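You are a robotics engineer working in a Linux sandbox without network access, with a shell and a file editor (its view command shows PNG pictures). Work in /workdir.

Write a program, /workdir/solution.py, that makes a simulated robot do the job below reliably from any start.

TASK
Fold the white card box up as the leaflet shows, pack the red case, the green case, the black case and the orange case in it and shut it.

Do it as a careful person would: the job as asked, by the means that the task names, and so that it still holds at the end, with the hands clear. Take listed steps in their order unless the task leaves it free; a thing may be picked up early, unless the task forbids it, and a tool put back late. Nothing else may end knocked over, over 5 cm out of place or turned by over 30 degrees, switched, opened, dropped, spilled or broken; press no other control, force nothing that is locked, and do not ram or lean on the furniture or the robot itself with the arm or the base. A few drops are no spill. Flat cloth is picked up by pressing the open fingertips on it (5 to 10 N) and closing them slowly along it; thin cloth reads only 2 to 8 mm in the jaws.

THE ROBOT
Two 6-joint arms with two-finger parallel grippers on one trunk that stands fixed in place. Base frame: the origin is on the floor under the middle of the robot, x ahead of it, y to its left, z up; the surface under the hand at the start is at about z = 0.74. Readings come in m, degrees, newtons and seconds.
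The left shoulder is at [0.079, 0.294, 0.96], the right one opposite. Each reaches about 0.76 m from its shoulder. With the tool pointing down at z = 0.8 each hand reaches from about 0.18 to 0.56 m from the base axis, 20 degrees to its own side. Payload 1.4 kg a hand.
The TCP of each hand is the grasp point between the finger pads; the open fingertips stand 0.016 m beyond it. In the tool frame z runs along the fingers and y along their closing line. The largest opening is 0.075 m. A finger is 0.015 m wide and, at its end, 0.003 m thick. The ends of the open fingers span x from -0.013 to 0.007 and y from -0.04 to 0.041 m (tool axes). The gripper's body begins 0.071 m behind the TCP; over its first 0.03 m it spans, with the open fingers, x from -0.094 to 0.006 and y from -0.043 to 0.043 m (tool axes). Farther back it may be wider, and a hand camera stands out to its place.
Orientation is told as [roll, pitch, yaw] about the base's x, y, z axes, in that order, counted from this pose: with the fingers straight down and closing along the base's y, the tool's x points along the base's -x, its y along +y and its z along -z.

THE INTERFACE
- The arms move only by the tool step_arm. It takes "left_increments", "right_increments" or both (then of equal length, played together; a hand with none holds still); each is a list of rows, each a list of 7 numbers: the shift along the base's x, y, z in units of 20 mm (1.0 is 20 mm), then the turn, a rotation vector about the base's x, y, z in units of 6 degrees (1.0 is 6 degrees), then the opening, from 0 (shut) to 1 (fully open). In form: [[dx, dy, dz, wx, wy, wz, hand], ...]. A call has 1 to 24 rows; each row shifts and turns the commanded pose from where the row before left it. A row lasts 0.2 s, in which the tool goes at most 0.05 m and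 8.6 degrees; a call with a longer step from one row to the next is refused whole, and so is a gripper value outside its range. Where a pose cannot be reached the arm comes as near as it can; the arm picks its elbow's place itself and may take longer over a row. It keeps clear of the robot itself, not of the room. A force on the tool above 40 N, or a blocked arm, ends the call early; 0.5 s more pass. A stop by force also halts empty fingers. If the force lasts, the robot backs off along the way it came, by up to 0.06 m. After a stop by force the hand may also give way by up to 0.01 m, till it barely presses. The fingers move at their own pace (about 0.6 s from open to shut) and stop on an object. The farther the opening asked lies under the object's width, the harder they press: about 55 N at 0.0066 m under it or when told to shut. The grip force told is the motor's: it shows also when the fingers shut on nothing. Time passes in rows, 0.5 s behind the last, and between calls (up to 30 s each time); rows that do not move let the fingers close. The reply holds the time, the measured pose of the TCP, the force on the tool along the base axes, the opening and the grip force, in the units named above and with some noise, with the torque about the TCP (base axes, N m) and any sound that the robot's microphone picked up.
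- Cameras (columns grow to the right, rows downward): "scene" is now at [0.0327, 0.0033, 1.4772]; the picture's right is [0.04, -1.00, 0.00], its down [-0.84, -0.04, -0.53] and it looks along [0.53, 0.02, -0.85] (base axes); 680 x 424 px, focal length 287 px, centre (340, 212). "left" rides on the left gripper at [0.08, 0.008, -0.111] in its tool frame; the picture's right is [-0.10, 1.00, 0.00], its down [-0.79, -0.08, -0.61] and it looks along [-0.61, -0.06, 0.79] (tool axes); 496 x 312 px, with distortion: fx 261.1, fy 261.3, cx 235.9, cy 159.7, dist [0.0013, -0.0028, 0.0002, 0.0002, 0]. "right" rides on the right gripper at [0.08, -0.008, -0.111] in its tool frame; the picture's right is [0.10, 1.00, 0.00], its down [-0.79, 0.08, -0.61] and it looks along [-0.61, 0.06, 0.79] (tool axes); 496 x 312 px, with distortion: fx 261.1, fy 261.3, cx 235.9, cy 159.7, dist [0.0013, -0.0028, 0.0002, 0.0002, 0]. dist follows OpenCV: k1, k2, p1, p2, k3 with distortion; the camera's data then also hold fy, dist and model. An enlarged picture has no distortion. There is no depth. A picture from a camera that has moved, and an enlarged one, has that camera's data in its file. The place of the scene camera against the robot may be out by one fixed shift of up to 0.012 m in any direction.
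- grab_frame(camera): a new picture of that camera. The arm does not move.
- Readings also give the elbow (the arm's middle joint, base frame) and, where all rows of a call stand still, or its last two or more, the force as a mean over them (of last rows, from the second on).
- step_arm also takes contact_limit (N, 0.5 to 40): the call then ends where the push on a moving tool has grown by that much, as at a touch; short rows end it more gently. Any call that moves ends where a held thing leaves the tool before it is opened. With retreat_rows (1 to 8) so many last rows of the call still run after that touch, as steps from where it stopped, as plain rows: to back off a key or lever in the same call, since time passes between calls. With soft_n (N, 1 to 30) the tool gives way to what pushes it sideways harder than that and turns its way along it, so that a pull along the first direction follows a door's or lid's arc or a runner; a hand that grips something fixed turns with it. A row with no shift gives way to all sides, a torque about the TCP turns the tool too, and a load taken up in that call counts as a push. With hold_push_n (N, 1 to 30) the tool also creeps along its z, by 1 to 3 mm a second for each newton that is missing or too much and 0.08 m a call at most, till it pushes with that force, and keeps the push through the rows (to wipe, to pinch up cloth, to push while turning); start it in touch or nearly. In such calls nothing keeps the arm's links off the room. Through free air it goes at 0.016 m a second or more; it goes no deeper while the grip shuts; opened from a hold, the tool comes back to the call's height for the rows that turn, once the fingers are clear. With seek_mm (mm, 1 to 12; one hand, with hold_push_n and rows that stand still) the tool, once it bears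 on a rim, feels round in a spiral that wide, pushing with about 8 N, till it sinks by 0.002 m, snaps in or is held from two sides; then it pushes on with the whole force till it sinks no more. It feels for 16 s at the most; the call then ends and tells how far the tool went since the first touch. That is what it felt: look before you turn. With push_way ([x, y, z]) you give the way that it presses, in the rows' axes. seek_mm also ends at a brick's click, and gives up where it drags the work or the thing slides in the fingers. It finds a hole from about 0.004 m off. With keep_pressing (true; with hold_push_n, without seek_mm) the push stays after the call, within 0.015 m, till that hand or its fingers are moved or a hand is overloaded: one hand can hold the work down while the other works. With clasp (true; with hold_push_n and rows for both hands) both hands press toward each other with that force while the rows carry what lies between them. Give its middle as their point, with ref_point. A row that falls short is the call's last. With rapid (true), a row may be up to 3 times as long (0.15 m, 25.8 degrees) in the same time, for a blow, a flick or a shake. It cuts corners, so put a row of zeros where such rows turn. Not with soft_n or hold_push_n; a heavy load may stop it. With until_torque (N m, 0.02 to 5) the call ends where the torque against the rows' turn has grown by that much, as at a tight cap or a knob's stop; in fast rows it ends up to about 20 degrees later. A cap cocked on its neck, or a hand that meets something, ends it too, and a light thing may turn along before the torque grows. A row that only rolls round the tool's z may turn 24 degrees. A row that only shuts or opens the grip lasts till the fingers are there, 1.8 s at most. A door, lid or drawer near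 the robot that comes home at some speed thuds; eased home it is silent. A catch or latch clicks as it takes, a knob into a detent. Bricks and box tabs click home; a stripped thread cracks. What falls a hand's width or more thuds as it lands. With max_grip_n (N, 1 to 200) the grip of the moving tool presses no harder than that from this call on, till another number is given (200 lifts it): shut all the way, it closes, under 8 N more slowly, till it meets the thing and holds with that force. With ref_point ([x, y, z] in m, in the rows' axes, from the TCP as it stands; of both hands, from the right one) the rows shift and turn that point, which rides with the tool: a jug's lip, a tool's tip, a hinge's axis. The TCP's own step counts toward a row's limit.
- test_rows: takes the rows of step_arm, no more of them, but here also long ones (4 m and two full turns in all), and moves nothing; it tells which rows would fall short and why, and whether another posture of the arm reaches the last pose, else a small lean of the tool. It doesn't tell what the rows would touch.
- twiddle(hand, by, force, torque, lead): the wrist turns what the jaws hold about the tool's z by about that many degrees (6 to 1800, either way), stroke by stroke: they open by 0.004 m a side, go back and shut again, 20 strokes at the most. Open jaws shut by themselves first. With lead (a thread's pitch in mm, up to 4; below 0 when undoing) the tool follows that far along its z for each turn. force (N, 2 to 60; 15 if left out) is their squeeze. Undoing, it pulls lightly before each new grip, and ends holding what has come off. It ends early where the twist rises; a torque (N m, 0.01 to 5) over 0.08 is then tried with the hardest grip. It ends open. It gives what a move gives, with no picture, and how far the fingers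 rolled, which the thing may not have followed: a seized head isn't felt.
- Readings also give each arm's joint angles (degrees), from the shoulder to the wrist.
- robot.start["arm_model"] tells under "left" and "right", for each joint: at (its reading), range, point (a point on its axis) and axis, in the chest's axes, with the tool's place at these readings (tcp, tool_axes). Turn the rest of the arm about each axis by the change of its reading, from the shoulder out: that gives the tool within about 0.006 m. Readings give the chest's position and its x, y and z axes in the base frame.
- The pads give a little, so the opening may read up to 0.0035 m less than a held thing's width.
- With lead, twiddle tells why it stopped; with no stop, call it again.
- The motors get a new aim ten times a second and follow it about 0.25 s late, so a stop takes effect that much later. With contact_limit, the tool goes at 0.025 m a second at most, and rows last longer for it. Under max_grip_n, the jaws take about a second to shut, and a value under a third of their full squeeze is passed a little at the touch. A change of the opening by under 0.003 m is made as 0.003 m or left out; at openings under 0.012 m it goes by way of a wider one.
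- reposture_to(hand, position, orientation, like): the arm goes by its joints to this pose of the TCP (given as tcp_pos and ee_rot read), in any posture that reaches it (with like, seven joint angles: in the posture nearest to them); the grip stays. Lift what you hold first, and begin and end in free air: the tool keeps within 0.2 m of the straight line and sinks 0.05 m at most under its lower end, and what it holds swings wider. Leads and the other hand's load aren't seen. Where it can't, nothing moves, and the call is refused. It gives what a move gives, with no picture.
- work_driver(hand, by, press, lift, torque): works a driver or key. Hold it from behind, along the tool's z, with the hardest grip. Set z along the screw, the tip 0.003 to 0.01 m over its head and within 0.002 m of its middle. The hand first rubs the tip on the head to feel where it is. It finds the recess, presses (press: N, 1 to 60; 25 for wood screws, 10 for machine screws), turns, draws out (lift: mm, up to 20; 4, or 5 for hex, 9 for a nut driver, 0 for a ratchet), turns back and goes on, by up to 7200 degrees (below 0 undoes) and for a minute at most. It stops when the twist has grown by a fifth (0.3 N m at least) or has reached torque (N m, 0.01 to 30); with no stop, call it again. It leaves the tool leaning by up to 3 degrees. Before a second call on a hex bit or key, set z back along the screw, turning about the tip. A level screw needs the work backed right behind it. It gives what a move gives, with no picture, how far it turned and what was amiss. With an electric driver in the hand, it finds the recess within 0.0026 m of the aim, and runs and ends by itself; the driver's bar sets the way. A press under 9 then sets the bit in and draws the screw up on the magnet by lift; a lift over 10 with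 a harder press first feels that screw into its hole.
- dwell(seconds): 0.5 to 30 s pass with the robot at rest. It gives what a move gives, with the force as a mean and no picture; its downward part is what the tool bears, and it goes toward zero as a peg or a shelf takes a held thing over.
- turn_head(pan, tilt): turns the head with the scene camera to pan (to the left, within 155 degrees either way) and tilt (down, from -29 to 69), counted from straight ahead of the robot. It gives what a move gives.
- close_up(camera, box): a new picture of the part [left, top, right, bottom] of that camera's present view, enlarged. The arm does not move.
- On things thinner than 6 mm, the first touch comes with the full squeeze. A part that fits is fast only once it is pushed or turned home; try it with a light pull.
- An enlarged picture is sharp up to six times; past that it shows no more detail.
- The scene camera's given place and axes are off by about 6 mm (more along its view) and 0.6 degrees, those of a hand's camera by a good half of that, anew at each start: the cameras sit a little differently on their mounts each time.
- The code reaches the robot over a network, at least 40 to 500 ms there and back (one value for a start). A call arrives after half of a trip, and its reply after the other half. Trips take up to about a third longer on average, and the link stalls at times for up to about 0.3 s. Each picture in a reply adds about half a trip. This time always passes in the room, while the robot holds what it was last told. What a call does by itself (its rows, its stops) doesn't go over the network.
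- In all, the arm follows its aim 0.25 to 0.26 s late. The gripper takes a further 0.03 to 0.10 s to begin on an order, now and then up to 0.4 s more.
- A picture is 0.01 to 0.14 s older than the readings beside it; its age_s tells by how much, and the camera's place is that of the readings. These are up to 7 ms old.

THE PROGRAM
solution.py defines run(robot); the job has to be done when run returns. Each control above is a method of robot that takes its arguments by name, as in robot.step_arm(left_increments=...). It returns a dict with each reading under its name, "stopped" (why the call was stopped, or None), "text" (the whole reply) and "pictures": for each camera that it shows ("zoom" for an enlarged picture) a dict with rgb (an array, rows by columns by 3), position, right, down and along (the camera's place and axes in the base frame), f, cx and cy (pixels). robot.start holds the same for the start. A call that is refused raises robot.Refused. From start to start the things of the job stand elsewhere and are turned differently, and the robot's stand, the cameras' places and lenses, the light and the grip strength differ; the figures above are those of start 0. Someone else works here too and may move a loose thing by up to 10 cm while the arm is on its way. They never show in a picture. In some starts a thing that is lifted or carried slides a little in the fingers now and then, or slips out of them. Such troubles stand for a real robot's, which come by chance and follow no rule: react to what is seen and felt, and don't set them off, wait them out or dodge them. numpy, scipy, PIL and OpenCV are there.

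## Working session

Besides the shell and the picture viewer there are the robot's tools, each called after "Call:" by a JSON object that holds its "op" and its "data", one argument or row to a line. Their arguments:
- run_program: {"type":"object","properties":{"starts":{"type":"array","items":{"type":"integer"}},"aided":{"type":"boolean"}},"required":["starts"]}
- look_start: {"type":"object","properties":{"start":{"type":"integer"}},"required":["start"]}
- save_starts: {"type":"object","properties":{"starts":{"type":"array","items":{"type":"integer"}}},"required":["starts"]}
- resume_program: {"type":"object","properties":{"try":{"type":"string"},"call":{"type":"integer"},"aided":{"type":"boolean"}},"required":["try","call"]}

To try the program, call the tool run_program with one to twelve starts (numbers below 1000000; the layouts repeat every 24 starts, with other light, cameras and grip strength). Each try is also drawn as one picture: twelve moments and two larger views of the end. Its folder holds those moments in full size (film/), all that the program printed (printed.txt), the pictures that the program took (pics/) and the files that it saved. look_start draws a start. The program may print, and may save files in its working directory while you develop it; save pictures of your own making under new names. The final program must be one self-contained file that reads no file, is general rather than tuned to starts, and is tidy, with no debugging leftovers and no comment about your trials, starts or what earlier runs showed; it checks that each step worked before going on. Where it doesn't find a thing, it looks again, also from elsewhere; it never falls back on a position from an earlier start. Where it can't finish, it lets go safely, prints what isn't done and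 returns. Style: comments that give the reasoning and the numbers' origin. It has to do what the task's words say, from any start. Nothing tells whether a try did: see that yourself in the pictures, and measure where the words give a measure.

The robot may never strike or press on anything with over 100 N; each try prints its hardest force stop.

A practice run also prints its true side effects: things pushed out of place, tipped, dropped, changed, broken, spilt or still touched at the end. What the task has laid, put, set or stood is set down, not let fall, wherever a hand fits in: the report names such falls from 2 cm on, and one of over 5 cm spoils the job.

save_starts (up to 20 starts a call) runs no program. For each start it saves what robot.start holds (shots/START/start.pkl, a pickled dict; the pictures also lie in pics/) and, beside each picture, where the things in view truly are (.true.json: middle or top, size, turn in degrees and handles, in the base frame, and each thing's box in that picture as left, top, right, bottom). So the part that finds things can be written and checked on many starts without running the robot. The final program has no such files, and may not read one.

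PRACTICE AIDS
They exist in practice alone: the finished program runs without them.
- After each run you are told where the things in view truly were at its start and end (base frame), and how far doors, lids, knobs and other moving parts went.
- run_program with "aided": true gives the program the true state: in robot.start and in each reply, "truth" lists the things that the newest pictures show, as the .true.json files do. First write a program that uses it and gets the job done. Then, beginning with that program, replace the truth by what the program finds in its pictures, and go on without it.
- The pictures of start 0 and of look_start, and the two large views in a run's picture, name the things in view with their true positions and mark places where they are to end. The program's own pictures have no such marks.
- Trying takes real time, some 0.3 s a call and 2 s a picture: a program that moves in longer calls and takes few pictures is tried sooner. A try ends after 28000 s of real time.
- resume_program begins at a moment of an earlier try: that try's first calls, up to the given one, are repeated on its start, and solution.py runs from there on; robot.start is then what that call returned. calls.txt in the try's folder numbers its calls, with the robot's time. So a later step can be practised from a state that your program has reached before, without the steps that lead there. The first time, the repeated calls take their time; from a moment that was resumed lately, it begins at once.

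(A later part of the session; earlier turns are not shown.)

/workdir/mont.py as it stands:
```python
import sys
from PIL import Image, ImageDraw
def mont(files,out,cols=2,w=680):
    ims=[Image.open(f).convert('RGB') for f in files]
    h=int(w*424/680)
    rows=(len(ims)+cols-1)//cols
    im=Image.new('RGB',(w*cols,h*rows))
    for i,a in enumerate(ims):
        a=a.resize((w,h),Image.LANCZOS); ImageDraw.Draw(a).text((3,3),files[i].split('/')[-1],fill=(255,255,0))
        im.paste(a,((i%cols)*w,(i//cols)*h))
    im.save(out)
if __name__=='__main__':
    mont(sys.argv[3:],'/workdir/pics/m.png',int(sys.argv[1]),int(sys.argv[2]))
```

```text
truly, at the start (base frame, m): white card box middle [0.407, 0.13, 0.741], turned -96.0 degrees; red case middle [0.44, 0.378, 0.749], turned 170.0 degrees; white card box inside top [0.409, 0.13, 0.743], turned -96.0 degrees; green case middle [0.275, 0.281, 0.749], turned -52.0 degrees; black case middle [0.334, -0.126, 0.749], turned -47.0 degrees; orange case middle [0.652, -0.092, 0.749], turned -27.0 degrees; white card box right front ear middle [0.311, 0.031, 0.741], turned to -0.0 degrees (shut 90.0, open 0.0); white card box right side middle [0.396, 0.022, 0.741], turned to 0.0 degrees (shut 90.0, open 0.0); white card box wall top middle [0.299, 0.14, 0.741], turned to -0.0 degrees (shut 90.0, open 0.0); white card box inner wall middle [0.275, 0.143, 0.741], turned to 0.0 degrees (shut 90.0, open 0.0); white card box front wall middle [0.324, 0.138, 0.741], turned to -0.0 degrees (shut 90.0, open 0.0); white card box left front ear middle [0.333, 0.246, 0.741], turned to -0.0 degrees (shut 90.0, open 0.0); white card box right back ear middle [0.479, 0.014, 0.741], turned to 0.0 degrees (shut 90.0, open 0.0); slim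 brass core middle [0.34, -0.23, 0.751], turned -90.0 degrees; white card box left side middle [0.418, 0.237, 0.741], turned to 0.0 degrees (shut 90.0, open 0.0); white card box back wall middle [0.49, 0.122, 0.741], turned to -0.0 degrees (shut 90.0, open 0.0)
truly, at the end (base frame, m): white card box middle [0.372, 0.022, 0.741], turned 1.0 degrees; red case middle [0.4, 0.053, 0.752], turned -178.0 degrees; white card box inside top [0.372, 0.024, 0.743], turned 1.0 degrees; green case middle [0.342, 0.049, 0.752], turned -89.0 degrees; orange case middle [0.399, -0.002, 0.752], turned 79.0 degrees; pressure plate middle [0.325, -0.4, 0.744], turned -90.0 degrees; stout brass core middle [0.34, -0.29, 0.751], turned -90.0 degrees; thumb nut middle [0.34, -0.515, 0.747], turned -90.0 degrees; slim brass core middle [0.34, -0.23, 0.751], turned -90.0 degrees; mould clamp middle [0.46, -0.4, 0.776], turned -90.0 degrees; thumb nut middle [0.34, -0.58, 0.747], turned -90.0 degrees; yellow mould half middle [0.43, -0.26, 0.748], turned -90.0 degrees; pink mould half middle [0.43, -0.545, 0.748], turned -90.0 degrees; brass sprue bush middle [0.52, -0.26, 0.762], turned -90.0 degrees; bush block middle [0.52, -0.26, 0.75], turned -90.0 degrees; white card box left back ear middle [0.309, 0.08, 0.763], turned to 89.4 degrees (shut 90.0, open 0.0)
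truly, parts that move: white card box right front ear turns from 90 (shut) to 0 (open) degrees: -0 at the start, -0.3 to 143.8 on the way, 89.5 at the end; white card box right side turns from 90 (shut) to 0 (open) degrees: 0 at the start, 0 to 134.1 on the way, 89.7 at the end; white card box wall top turns from 90 (shut) to 0 (open) degrees: -0 at the start, -0 to 97.9 on the way, 93.5 at the end; white card box inner wall turns from 90 (shut) to 0 (open) degrees: 0 at the start, 0 to 109.2 on the way, 85.8 at the end; white card box front wall turns from 90 (shut) to 0 (open) degrees: -0 at the start, -0 to 93 on the way, 89.3 at the end; white card box left front ear turns from 90 (shut) to 0 (open) degrees: -0 at the start, -0.1 to 143.1 on the way, 89.5 at the end; white card box right back ear turns from 90 (shut) to 0 (open) degrees: 0 at the start, -0.3 to 172 on the way, 89.3 at the end; white card box left side turns from 90 (shut) to 0 (open) degrees: 0 at the start, 0 to 134.1 on the way, 89.9 at the end
Trying again: a move was cut short: stopped in row 3 (left hand): the force on the tool passed its limit at 40 N (the readings are from after the stop); the commanded pose is now the measured one
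Trying again: the finger slipped off the left wing
Trying again: the finger slipped off the left wing
The box is folded, packed and shut.

start 1055: the program ran to its end; ended at 1135 s after 739 calls; force stops 0; side effects: none; picture: runs/159_start1055/film.png
truly, at the start (base frame, m): white card box middle [0.459, 0.054, 0.741], turned -66.0 degrees; red case middle [0.325, 0.235, 0.749], turned 25.0 degrees; white card box inside top [0.461, 0.055, 0.743], turned -66.0 degrees; green case middle [0.41, 0.276, 0.749], turned 50.0 degrees; black case middle [0.325, -0.134, 0.749], turned -124.0 degrees; orange case middle [0.648, -0.16, 0.749], turned -38.0 degrees; white card box inner wall middle [0.338, 0.0, 0.741], turned to 0.0 degrees (shut 90.0, open 0.0); white card box wall top middle [0.36, 0.01, 0.741], turned to -0.0 degrees (shut 90.0, open 0.0); white card box left front ear middle [0.337, 0.118, 0.741], turned to -0.0 degrees (shut 90.0, open 0.0); white card box front wall middle [0.383, 0.02, 0.741], turned to -0.0 degrees (shut 90.0, open 0.0); white card box left side middle [0.415, 0.153, 0.741], turned to 0.0 degrees (shut 90.0, open 0.0); white card box right front ear middle [0.425, -0.079, 0.741], turned to -0.0 degrees (shut 90.0, open 0.0); white card box left back ear middle [0.491, 0.186, 0.741], turned to 0.0 degrees (shut 90.0, open 0.0); slim brass core middle [0.34, -0.28, 0.751], turned -90.0 degrees; white card box right side middle [0.503, -0.045, 0.741], turned to 0.0 degrees (shut 90.0, open 0.0); white card box back wall middle [0.535, 0.088, 0.741], turned to -0.0 degrees (shut 90.0, open 0.0)
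truly, at the end (base frame, m): white card box middle [0.379, 0.018, 0.741], turned -1.0 degrees; red case middle [0.35, 0.048, 0.752], turned 0.0 degrees; white card box inside top [0.379, 0.02, 0.743], turned -1.0 degrees; green case middle [0.407, 0.046, 0.752], turned 0.0 degrees; orange case middle [0.409, -0.006, 0.752], turned 89.0 degrees; stout brass core middle [0.34, -0.34, 0.751], turned -90.0 degrees; pressure plate middle [0.325, -0.45, 0.744], turned -90.0 degrees; slim brass core middle [0.34, -0.28, 0.751], turned -90.0 degrees; thumb nut middle [0.34, -0.565, 0.747], turned -90.0 degrees; yellow mould half middle [0.43, -0.31, 0.748], turned -90.0 degrees; mould clamp middle [0.46, -0.45, 0.776], turned -90.0 degrees; thumb nut middle [0.34, -0.63, 0.747], turned -90.0 degrees; brass sprue bush middle [0.52, -0.31, 0.762], turned -90.0 degrees; pink mould half middle [0.43, -0.595, 0.748], turned -90.0 degrees; bush block middle [0.52, -0.31, 0.75], turned -90.0 degrees; white card box left back ear middle [0.318, 0.077, 0.763], turned to 89.3 degrees (shut 90.0, open 0.0)
truly, parts that move: white card box inner wall turns from 90 (shut) to 0 (open) degrees: 0 at the start, 0 to 108.5 on the way, 85.4 at the end; white card box wall top turns from 90 (shut) to 0 (open) degrees: -0 at the start, -0 to 97.8 on the way, 93.8 at the end; white card box left front ear turns from 90 (shut) to 0 (open) degrees: -0 at the start, -0 to 137.9 on the way, 89.5 at the end; white card box front wall turns from 90 (shut) to 0 (open) degrees: -0 at the start, -0 to 90.8 on the way, 89.3 at the end; white card box left side turns from 90 (shut) to 0 (open) degrees: 0 at the start, 0 to 133.1 on the way, 89.7 at the end; white card box right front ear turns from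 90 (shut) to 0 (open) degrees: -0 at the start, -0.3 to 144.2 on the way, 89.5 at the end; white card box left back ear turns from 90 (shut) to 0 (open) degrees: 0 at the start, 0 to 172 on the way, 89.3 at the end; white card box right side turns from 90 (shut) to 0 (open) degrees: 0 at the start, 0 to 134.3 on the way, 89.7 at the end
Trying again: the black case has been moved
The box is folded, packed and shut.

start 1056: the program ran to its end; ended at 1103 s after 749 calls; force stops 0; side effects: none; picture: runs/159_start1056/film.png
truly, at the start (base frame, m): white card box middle [0.471, 0.06, 0.741], turned 78.0 degrees; red case middle [0.391, 0.29, 0.749], turned 112.0 degrees; white card box inside top [0.469, 0.061, 0.743], turned 78.0 degrees; green case middle [0.471, 0.317, 0.749], turned -115.0 degrees; black case middle [0.466, -0.195, 0.749], turned -148.0 degrees; orange case middle [0.369, -0.135, 0.749], turned -36.0 degrees; pressure plate middle [0.325, -0.45, 0.744], turned -90.0 degrees; stout brass core middle [0.34, -0.34, 0.751], turned -90.0 degrees; thumb nut middle [0.34, -0.565, 0.747], turned -90.0 degrees; slim brass core middle [0.34, -0.28, 0.751], turned -90.0 degrees; mould clamp middle [0.46, -0.45, 0.776], turned -90.0 degrees; yellow mould half middle [0.43, -0.31, 0.748], turned -90.0 degrees; thumb nut middle [0.34, -0.63, 0.747], turned -90.0 degrees; pink mould half middle [0.43, -0.595, 0.748], turned -90.0 degrees; brass sprue bush middle [0.52, -0.31, 0.762], turned -90.0 degrees; bush block middle [0.52, -0.31, 0.75], turned -90.0 degrees
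truly, at the end (base frame, m): white card box middle [0.371, 0.029, 0.741], turned 1.0 degrees; red case middle [0.4, 0.059, 0.752], turned 90.0 degrees; white card box inside top [0.371, 0.031, 0.743], turned 1.0 degrees; green case middle [0.341, 0.058, 0.752], turned 180.0 degrees; black case middle [0.403, 0.009, 0.752], turned -180.0 degrees; stout brass core middle [0.34, -0.34, 0.751], turned -90.0 degrees; pressure plate middle [0.325, -0.45, 0.744], turned -90.0 degrees; slim brass core middle [0.34, -0.28, 0.751], turned -90.0 degrees; thumb nut middle [0.34, -0.565, 0.747], turned -90.0 degrees; yellow mould half middle [0.43, -0.31, 0.748], turned -90.0 degrees; mould clamp middle [0.46, -0.45, 0.776], turned -90.0 degrees; thumb nut middle [0.34, -0.63, 0.747], turned -90.0 degrees; brass sprue bush middle [0.52, -0.31, 0.762], turned -90.0 degrees; pink mould half middle [0.43, -0.595, 0.748], turned -90.0 degrees; bush block middle [0.52, -0.31, 0.75], turned -90.0 degrees; white card box left back ear middle [0.308, 0.087, 0.763], turned to 89.3 degrees (shut 90.0, open 0.0)
truly, parts that move: white card box right lid wing turns from 90 (shut) to 0 (open) degrees: 0 at the start, 0 to 172 on the way, 92 at the end; white card box back wall turns from 90 (shut) to 0 (open) degrees: -0 at the start, -0.3 to 90.6 on the way, 87.3 at the end; white card box right back ear turns from 90 (shut) to 0 (open) degrees: 0 at the start, -0.4 to 172 on the way, 89.3 at the end; white card box lid turns from 90 (shut) to 0 (open) degrees: -0 at the start, -0 to 96 on the way, 96 at the end; white card box right side turns from 90 (shut) to 0 (open) degrees: 0 at the start, 0 to 134.4 on the way, 89.7 at the end; white card box lid flap turns from 90 (shut) to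 0 (open) degrees: 0 at the start, 0 to 112.9 on the way, 83.4 at the end; white card box left back ear turns from 90 (shut) to 0 (open) degrees: 0 at the start, 0 to 172 on the way, 89.3 at the end; white card box left lid wing turns from 90 (shut) to 0 (open) degrees: 0 at the start, 0 to 172 on the way, 91.2 at the end
Trying again: the orange case has been moved
The box is folded, packed and shut.

start 1057: the program ran to its end; ended at 1138 s after 741 calls; force stops 0; side effects: none; picture: runs/159_start1057/film.png
truly, at the start (base frame, m): white card box middle [0.43, 0.041, 0.741], turned -80.0 degrees; red case middle [0.338, 0.214, 0.749], turned 14.0 degrees; white card box inside top [0.432, 0.041, 0.743], turned -80.0 degrees; green case middle [0.409, 0.305, 0.749], turned -96.0 degrees; black case middle [0.336, -0.193, 0.749], turned -61.0 degrees; orange case middle [0.5, -0.164, 0.749], turned 130.0 degrees; white card box right front ear middle [0.366, -0.081, 0.741], turned to -0.0 degrees (shut 90.0, open 0.0); white card box left side middle [0.411, 0.147, 0.741], turned to 0.0 degrees (shut 90.0, open 0.0); white card box left front ear middle [0.327, 0.132, 0.741], turned to -0.0 degrees (shut 90.0, open 0.0); white card box inner wall middle [0.3, 0.017, 0.741], turned to 0.0 degrees (shut 90.0, open 0.0); white card box wall top middle [0.324, 0.021, 0.741], turned to -0.0 degrees (shut 90.0, open 0.0); white card box front wall middle [0.348, 0.026, 0.741], turned to -0.0 degrees (shut 90.0, open 0.0); white card box right side middle [0.45, -0.065, 0.741], turned to 0.0 degrees (shut 90.0, open 0.0); white card box left back ear middle [0.492, 0.162, 0.741], turned to 0.0 degrees (shut 90.0, open 0.0); slim brass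 core middle [0.39, -0.28, 0.751], turned -90.0 degrees; white card box right back ear middle [0.531, -0.05, 0.741], turned to 0.0 degrees (shut 90.0, open 0.0)
truly, at the end (base frame, m): white card box middle [0.424, 0.016, 0.741], turned -3.0 degrees; red case middle [0.396, 0.047, 0.752], turned -4.0 degrees; white card box inside top [0.424, 0.018, 0.743], turned -3.0 degrees; green case middle [0.454, 0.045, 0.752], turned -93.0 degrees; pressure plate middle [0.375, -0.45, 0.744], turned -90.0 degrees; stout brass core middle [0.39, -0.34, 0.751], turned -90.0 degrees; slim brass core middle [0.39, -0.28, 0.751], turned -90.0 degrees; thumb nut middle [0.39, -0.565, 0.747], turned -90.0 degrees; yellow mould half middle [0.48, -0.31, 0.748], turned -90.0 degrees; mould clamp middle [0.51, -0.45, 0.776], turned -90.0 degrees; thumb nut middle [0.39, -0.63, 0.747], turned -90.0 degrees; pink mould half middle [0.48, -0.595, 0.748], turned -90.0 degrees; brass sprue bush middle [0.57, -0.31, 0.762], turned -90.0 degrees; bush block middle [0.57, -0.31, 0.75], turned -90.0 degrees; white card box left back ear middle [0.365, 0.078, 0.763], turned to 89.4 degrees (shut 90.0, open 0.0); white card box back wall middle [0.427, 0.079, 0.763], turned to 87.3 degrees (shut 90.0, open 0.0)
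truly, parts that move: white card box right front ear turns from 90 (shut) to 0 (open) degrees: -0 at the start, -0 to 136.6 on the way, 89.5 at the end; white card box left side turns from 90 (shut) to 0 (open) degrees: 0 at the start, 0 to 134.3 on the way, 89.7 at the end; white card box left front ear turns from 90 (shut) to 0 (open) degrees: -0 at the start, -0.3 to 141.4 on the way, 89.5 at the end; white card box inner wall turns from 90 (shut) to 0 (open) degrees: 0 at the start, 0 to 108 on the way, 85.4 at the end; white card box wall top turns from 90 (shut) to 0 (open) degrees: -0 at the start, -0 to 97.9 on the way, 93.8 at the end; white card box front wall turns from 90 (shut) to 0 (open) degrees: -0 at the start, -0 to 93.1 on the way, 89.3 at the end; white card box right side turns from 90 (shut) to 0 (open) degrees: 0 at the start, 0 to 133.5 on the way, 89.7 at the end; white card box left back ear turns from 90 (shut) to 0 (open) degrees: 0 at the start, -0.3 to 172 on the way, 89.4 at the end
The box is folded, packed and shut.

start 1058: the program ran to its end; ended at 1177 s after 762 calls; force stops 0; side effects: none; picture: runs/159_start1058/film.png
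truly, at the start (base frame, m): white card box middle [0.483, -0.074, 0.741], turned 39.0 degrees; red case middle [0.587, 0.096, 0.749], turned -85.0 degrees; white card box inside top [0.482, -0.073, 0.743], turned 39.0 degrees; green case middle [0.735, 0.075, 0.749], turned 168.0 degrees; black case middle [0.44, -0.269, 0.749], turned 146.0 degrees; orange case middle [0.333, -0.302, 0.749], turned -1.0 degrees; white card box left side middle [0.399, -0.142, 0.741], turned to 0.0 degrees (shut 90.0, open 0.0); white card box left front ear middle [0.453, -0.208, 0.741], turned to -0.0 degrees (shut 90.0, open 0.0); white card box left back ear middle [0.347, -0.077, 0.741], turned to 0.0 degrees (shut 90.0, open 0.0); white card box lid flap middle [0.336, 0.109, 0.741], turned to 0.0 degrees (shut 90.0, open 0.0); slim brass core middle [0.39, -0.38, 0.751], turned -90.0 degrees; white card box left lid wing middle [0.304, -0.008, 0.741], turned to 0.0 degrees (shut 90.0, open 0.0); white card box front wall middle [0.535, -0.139, 0.741], turned to -0.0 degrees (shut 90.0, open 0.0); white card box lid middle [0.382, 0.052, 0.741], turned to -0.0 degrees (shut 90.0, open 0.0); white card box back wall middle [0.431, -0.009, 0.741], turned to -0.0 degrees (shut 90.0, open 0.0); white card box wall top middle [0.551, -0.158, 0.741], turned to -0.0 degrees (shut 90.0, open 0.0)
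truly, at the end (base frame, m): white card box middle [0.44, 0.017, 0.741], turned 0.0 degrees; red case middle [0.472, 0.042, 0.752], turned 90.0 degrees; white card box inside top [0.44, 0.019, 0.743], turned 0.0 degrees; green case middle [0.47, -0.006, 0.752], turned 90.0 degrees; black case middle [0.411, -0.005, 0.752], turned 180.0 degrees; slim brass core middle [0.39, -0.38, 0.751], turned -90.0 degrees; stout brass core middle [0.39, -0.44, 0.751], turned -90.0 degrees; pressure plate middle [0.375, -0.55, 0.744], turned -90.0 degrees; yellow mould half middle [0.48, -0.41, 0.748], turned -90.0 degrees; mould clamp middle [0.51, -0.55, 0.776], turned -90.0 degrees; brass sprue bush middle [0.57, -0.41, 0.762], turned -90.0 degrees; thumb nut middle [0.39, -0.665, 0.747], turned -90.0 degrees; bush block middle [0.57, -0.41, 0.75], turned -90.0 degrees; thumb nut middle [0.39, -0.73, 0.747], turned -90.0 degrees; white card box back wall middle [0.44, 0.08, 0.763], turned to 87.3 degrees (shut 90.0, open 0.0); pink mould half middle [0.48, -0.695, 0.748], turned -90.0 degrees
truly, parts that move: white card box left side turns from 90 (shut) to 0 (open) degrees: 0 at the start, 0 to 132 on the way, 90.1 at the end; white card box left front ear turns from 90 (shut) to 0 (open) degrees: -0 at the start, -0 to 155.3 on the way, 89.6 at the end; white card box left back ear turns from 90 (shut) to 0 (open) degrees: 0 at the start, 0 to 172 on the way, 89.4 at the end; white card box lid flap turns from 90 (shut) to 0 (open) degrees: 0 at the start, 0 to 101.7 on the way, 83.3 at the end; white card box left lid wing turns from 90 (shut) to 0 (open) degrees: 0 at the start, 0 to 172 on the way, 90.8 at the end; white card box front wall turns from 90 (shut) to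 0 (open) degrees: -0 at the start, -0 to 90.6 on the way, 89.4 at the end; white card box lid turns from 90 (shut) to 0 (open) degrees: -0 at the start, -0 to 96 on the way, 96 at the end; white card box back wall turns from 90 (shut) to 0 (open) degrees: -0 at the start, -0.5 to 90.6 on the way, 87.3 at the end
Trying again: the orange case has been moved
The box is folded, packed and shut.

start 1059: the program ran to its end; ended at 1115 s after 724 calls; force stops 0; side effects: none; picture: runs/159_start1059/film.png
truly, at the start (base frame, m): white card box middle [0.461, -0.013, 0.741], turned -110.0 degrees; red case middle [0.374, 0.185, 0.749], turned 82.0 degrees; white card box inside top [0.463, -0.014, 0.743], turned -110.0 degrees; green case middle [0.584, 0.141, 0.749], turned 146.0 degrees; black case middle [0.373, -0.266, 0.749], turned -115.0 degrees; orange case middle [0.32, -0.186, 0.749], turned 106.0 degrees; white card box right front ear middle [0.344, -0.086, 0.741], turned to -0.0 degrees (shut 90.0, open 0.0); white card box right side middle [0.424, -0.115, 0.741], turned to 0.0 degrees (shut 90.0, open 0.0); white card box right back ear middle [0.502, -0.143, 0.741], turned to 0.0 degrees (shut 90.0, open 0.0); slim brass core middle [0.34, -0.38, 0.751], turned -90.0 degrees; white card box left front ear middle [0.417, 0.117, 0.741], turned to -0.0 degrees (shut 90.0, open 0.0); white card box inner wall middle [0.336, 0.032, 0.741], turned to 0.0 degrees (shut 90.0, open 0.0); white card box wall top middle [0.359, 0.024, 0.741], turned to -0.0 degrees (shut 90.0, open 0.0); white card box front wall middle [0.383, 0.015, 0.741], turned to -0.0 degrees (shut 90.0, open 0.0); yellow mould half middle [0.43, -0.41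, 0.748], turned -90.0 degrees; stout brass core middle [0.34, -0.44, 0.751], turned -90.0 degrees
truly, at the end (base frame, m): white card box middle [0.382, 0.016, 0.741], turned -1.0 degrees; red case middle [0.353, 0.045, 0.752], turned 91.0 degrees; white card box inside top [0.382, 0.018, 0.743], turned -1.0 degrees; green case middle [0.413, 0.043, 0.752], turned 90.0 degrees; slim brass core middle [0.34, -0.38, 0.751], turned -90.0 degrees; stout brass core middle [0.34, -0.44, 0.751], turned -90.0 degrees; yellow mould half middle [0.43, -0.41, 0.748], turned -90.0 degrees; pressure plate middle [0.325, -0.55, 0.744], turned -90.0 degrees; brass sprue bush middle [0.52, -0.41, 0.762], turned -90.0 degrees; mould clamp middle [0.46, -0.55, 0.776], turned -90.0 degrees; bush block middle [0.52, -0.41, 0.75], turned -90.0 degrees; thumb nut middle [0.34, -0.665, 0.747], turned -90.0 degrees; white card box left back ear middle [0.32, 0.075, 0.763], turned to 89.4 degrees (shut 90.0, open 0.0); white card box back wall middle [0.383, 0.078, 0.763], turned to 87.3 degrees (shut 90.0, open 0.0); pink mould half middle [0.43, -0.695, 0.748], turned -90.0 degrees; white card box left front ear middle [0.322, -0.042, 0.763], turned to 89.5 degrees (shut 90.0, open 0.0)
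truly, parts that move: white card box right front ear turns from 90 (shut) to 0 (open) degrees: -0 at the start, -0.4 to 142 on the way, 89.5 at the end; white card box right side turns from 90 (shut) to 0 (open) degrees: 0 at the start, 0 to 134.3 on the way, 89.7 at the end; white card box right back ear turns from 90 (shut) to 0 (open) degrees: 0 at the start, -0.3 to 172 on the way, 89.4 at the end; white card box left front ear turns from 90 (shut) to 0 (open) degrees: -0 at the start, -0.7 to 142.4 on the way, 89.5 at the end; white card box inner wall turns from 90 (shut) to 0 (open) degrees: 0 at the start, 0 to 109.7 on the way, 86 at the end; white card box wall top turns from 90 (shut) to 0 (open) degrees: -0 at the start, -0 to 97.8 on the way, 93 at the end; white card box front wall turns from 90 (shut) to 0 (open) degrees: -0 at the start, -0 to 90.8 on the way, 89.3 at the end; white card box left side turns from 90 (shut) to 0 (open) degrees: 0 at the start, 0 to 134.5 on the way, 89.5 at the end
Trying again: a move was cut short: stopped in row 7 (right hand): the held thing left the tool; the commanded pose is now the measured one
The box is folded, packed and shut.
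```

```bash
cd /workdir && cmp solution.py final_158.py && echo same && F=""; for s in $(seq 1048 1059); do r=159_start$s; F="$F $(ls runs/$r/pics/*_zoom.png | sort -V | tail -3 | head -1) $(ls runs/$r/pics/*_zoom.png | sort -V | tail -1)"; done; python3 mont.py 6 300 $F; wc solution.py
```

```text
same
  2616  18519 140022 solution.py
```

View /workdir/pics/m.png

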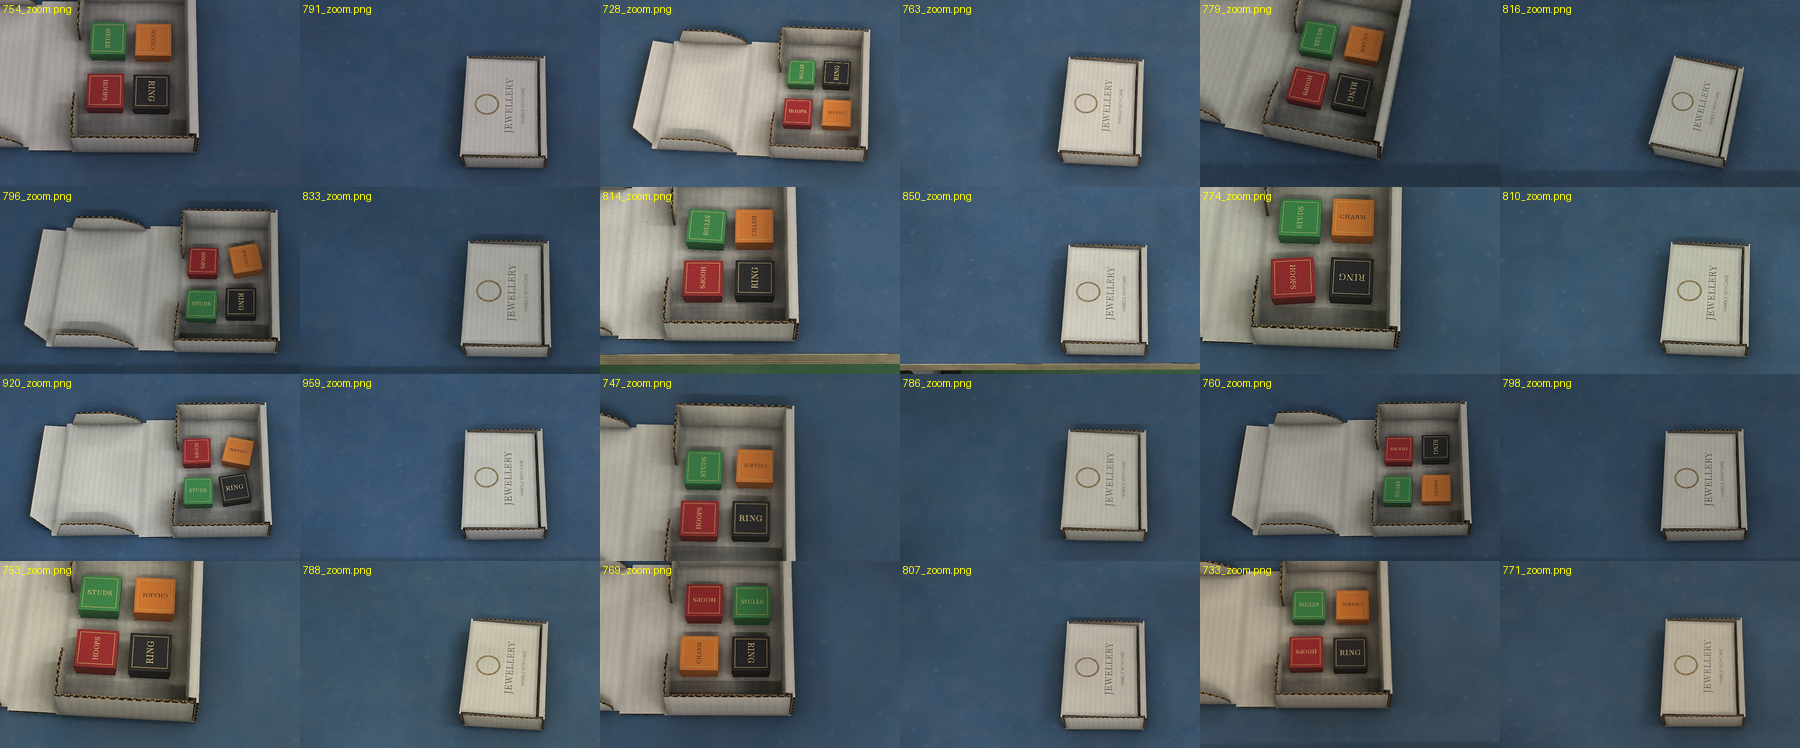

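```bash
cd /workdir && python3 -m py_compile solution.py && echo compiles; grep -nE "open\(|pickle|np\.load|imread|imwrite|\.save\(|truth|TODO|DEBUG" solution.py | head; grep -nE "^(import|from) " solution.py; for s in $(seq 1036 1047); do tail -n 3 runs/158_start$s/printed.txt | grep -c "folded, packed and shut"; done | tr '\n' ' '; for s in $(seq 1048 1059); do tail -n 3 runs/159_start$s/printed.txt | grep -c "folded, packed and shut"; done | tr '\n' ' '
```

```text
compiles
15:import re
16:from collections import Counter, namedtuple
17:from contextlib import suppress
18:from copy import copy
19:from functools import lru_cache, partial
20:from itertools import product
22:import cv2
23:import numpy as np
24:from scipy import ndimage as ndi
25:from scipy.optimize import least_squares
26:from scipy.spatial import KDTree
27:from scipy.spatial.transform import Rotation
1 1 1 1 1 1 1 1 1 1 1 1 1 1 1 1 1 1 1 1 1 1 1 1 
```

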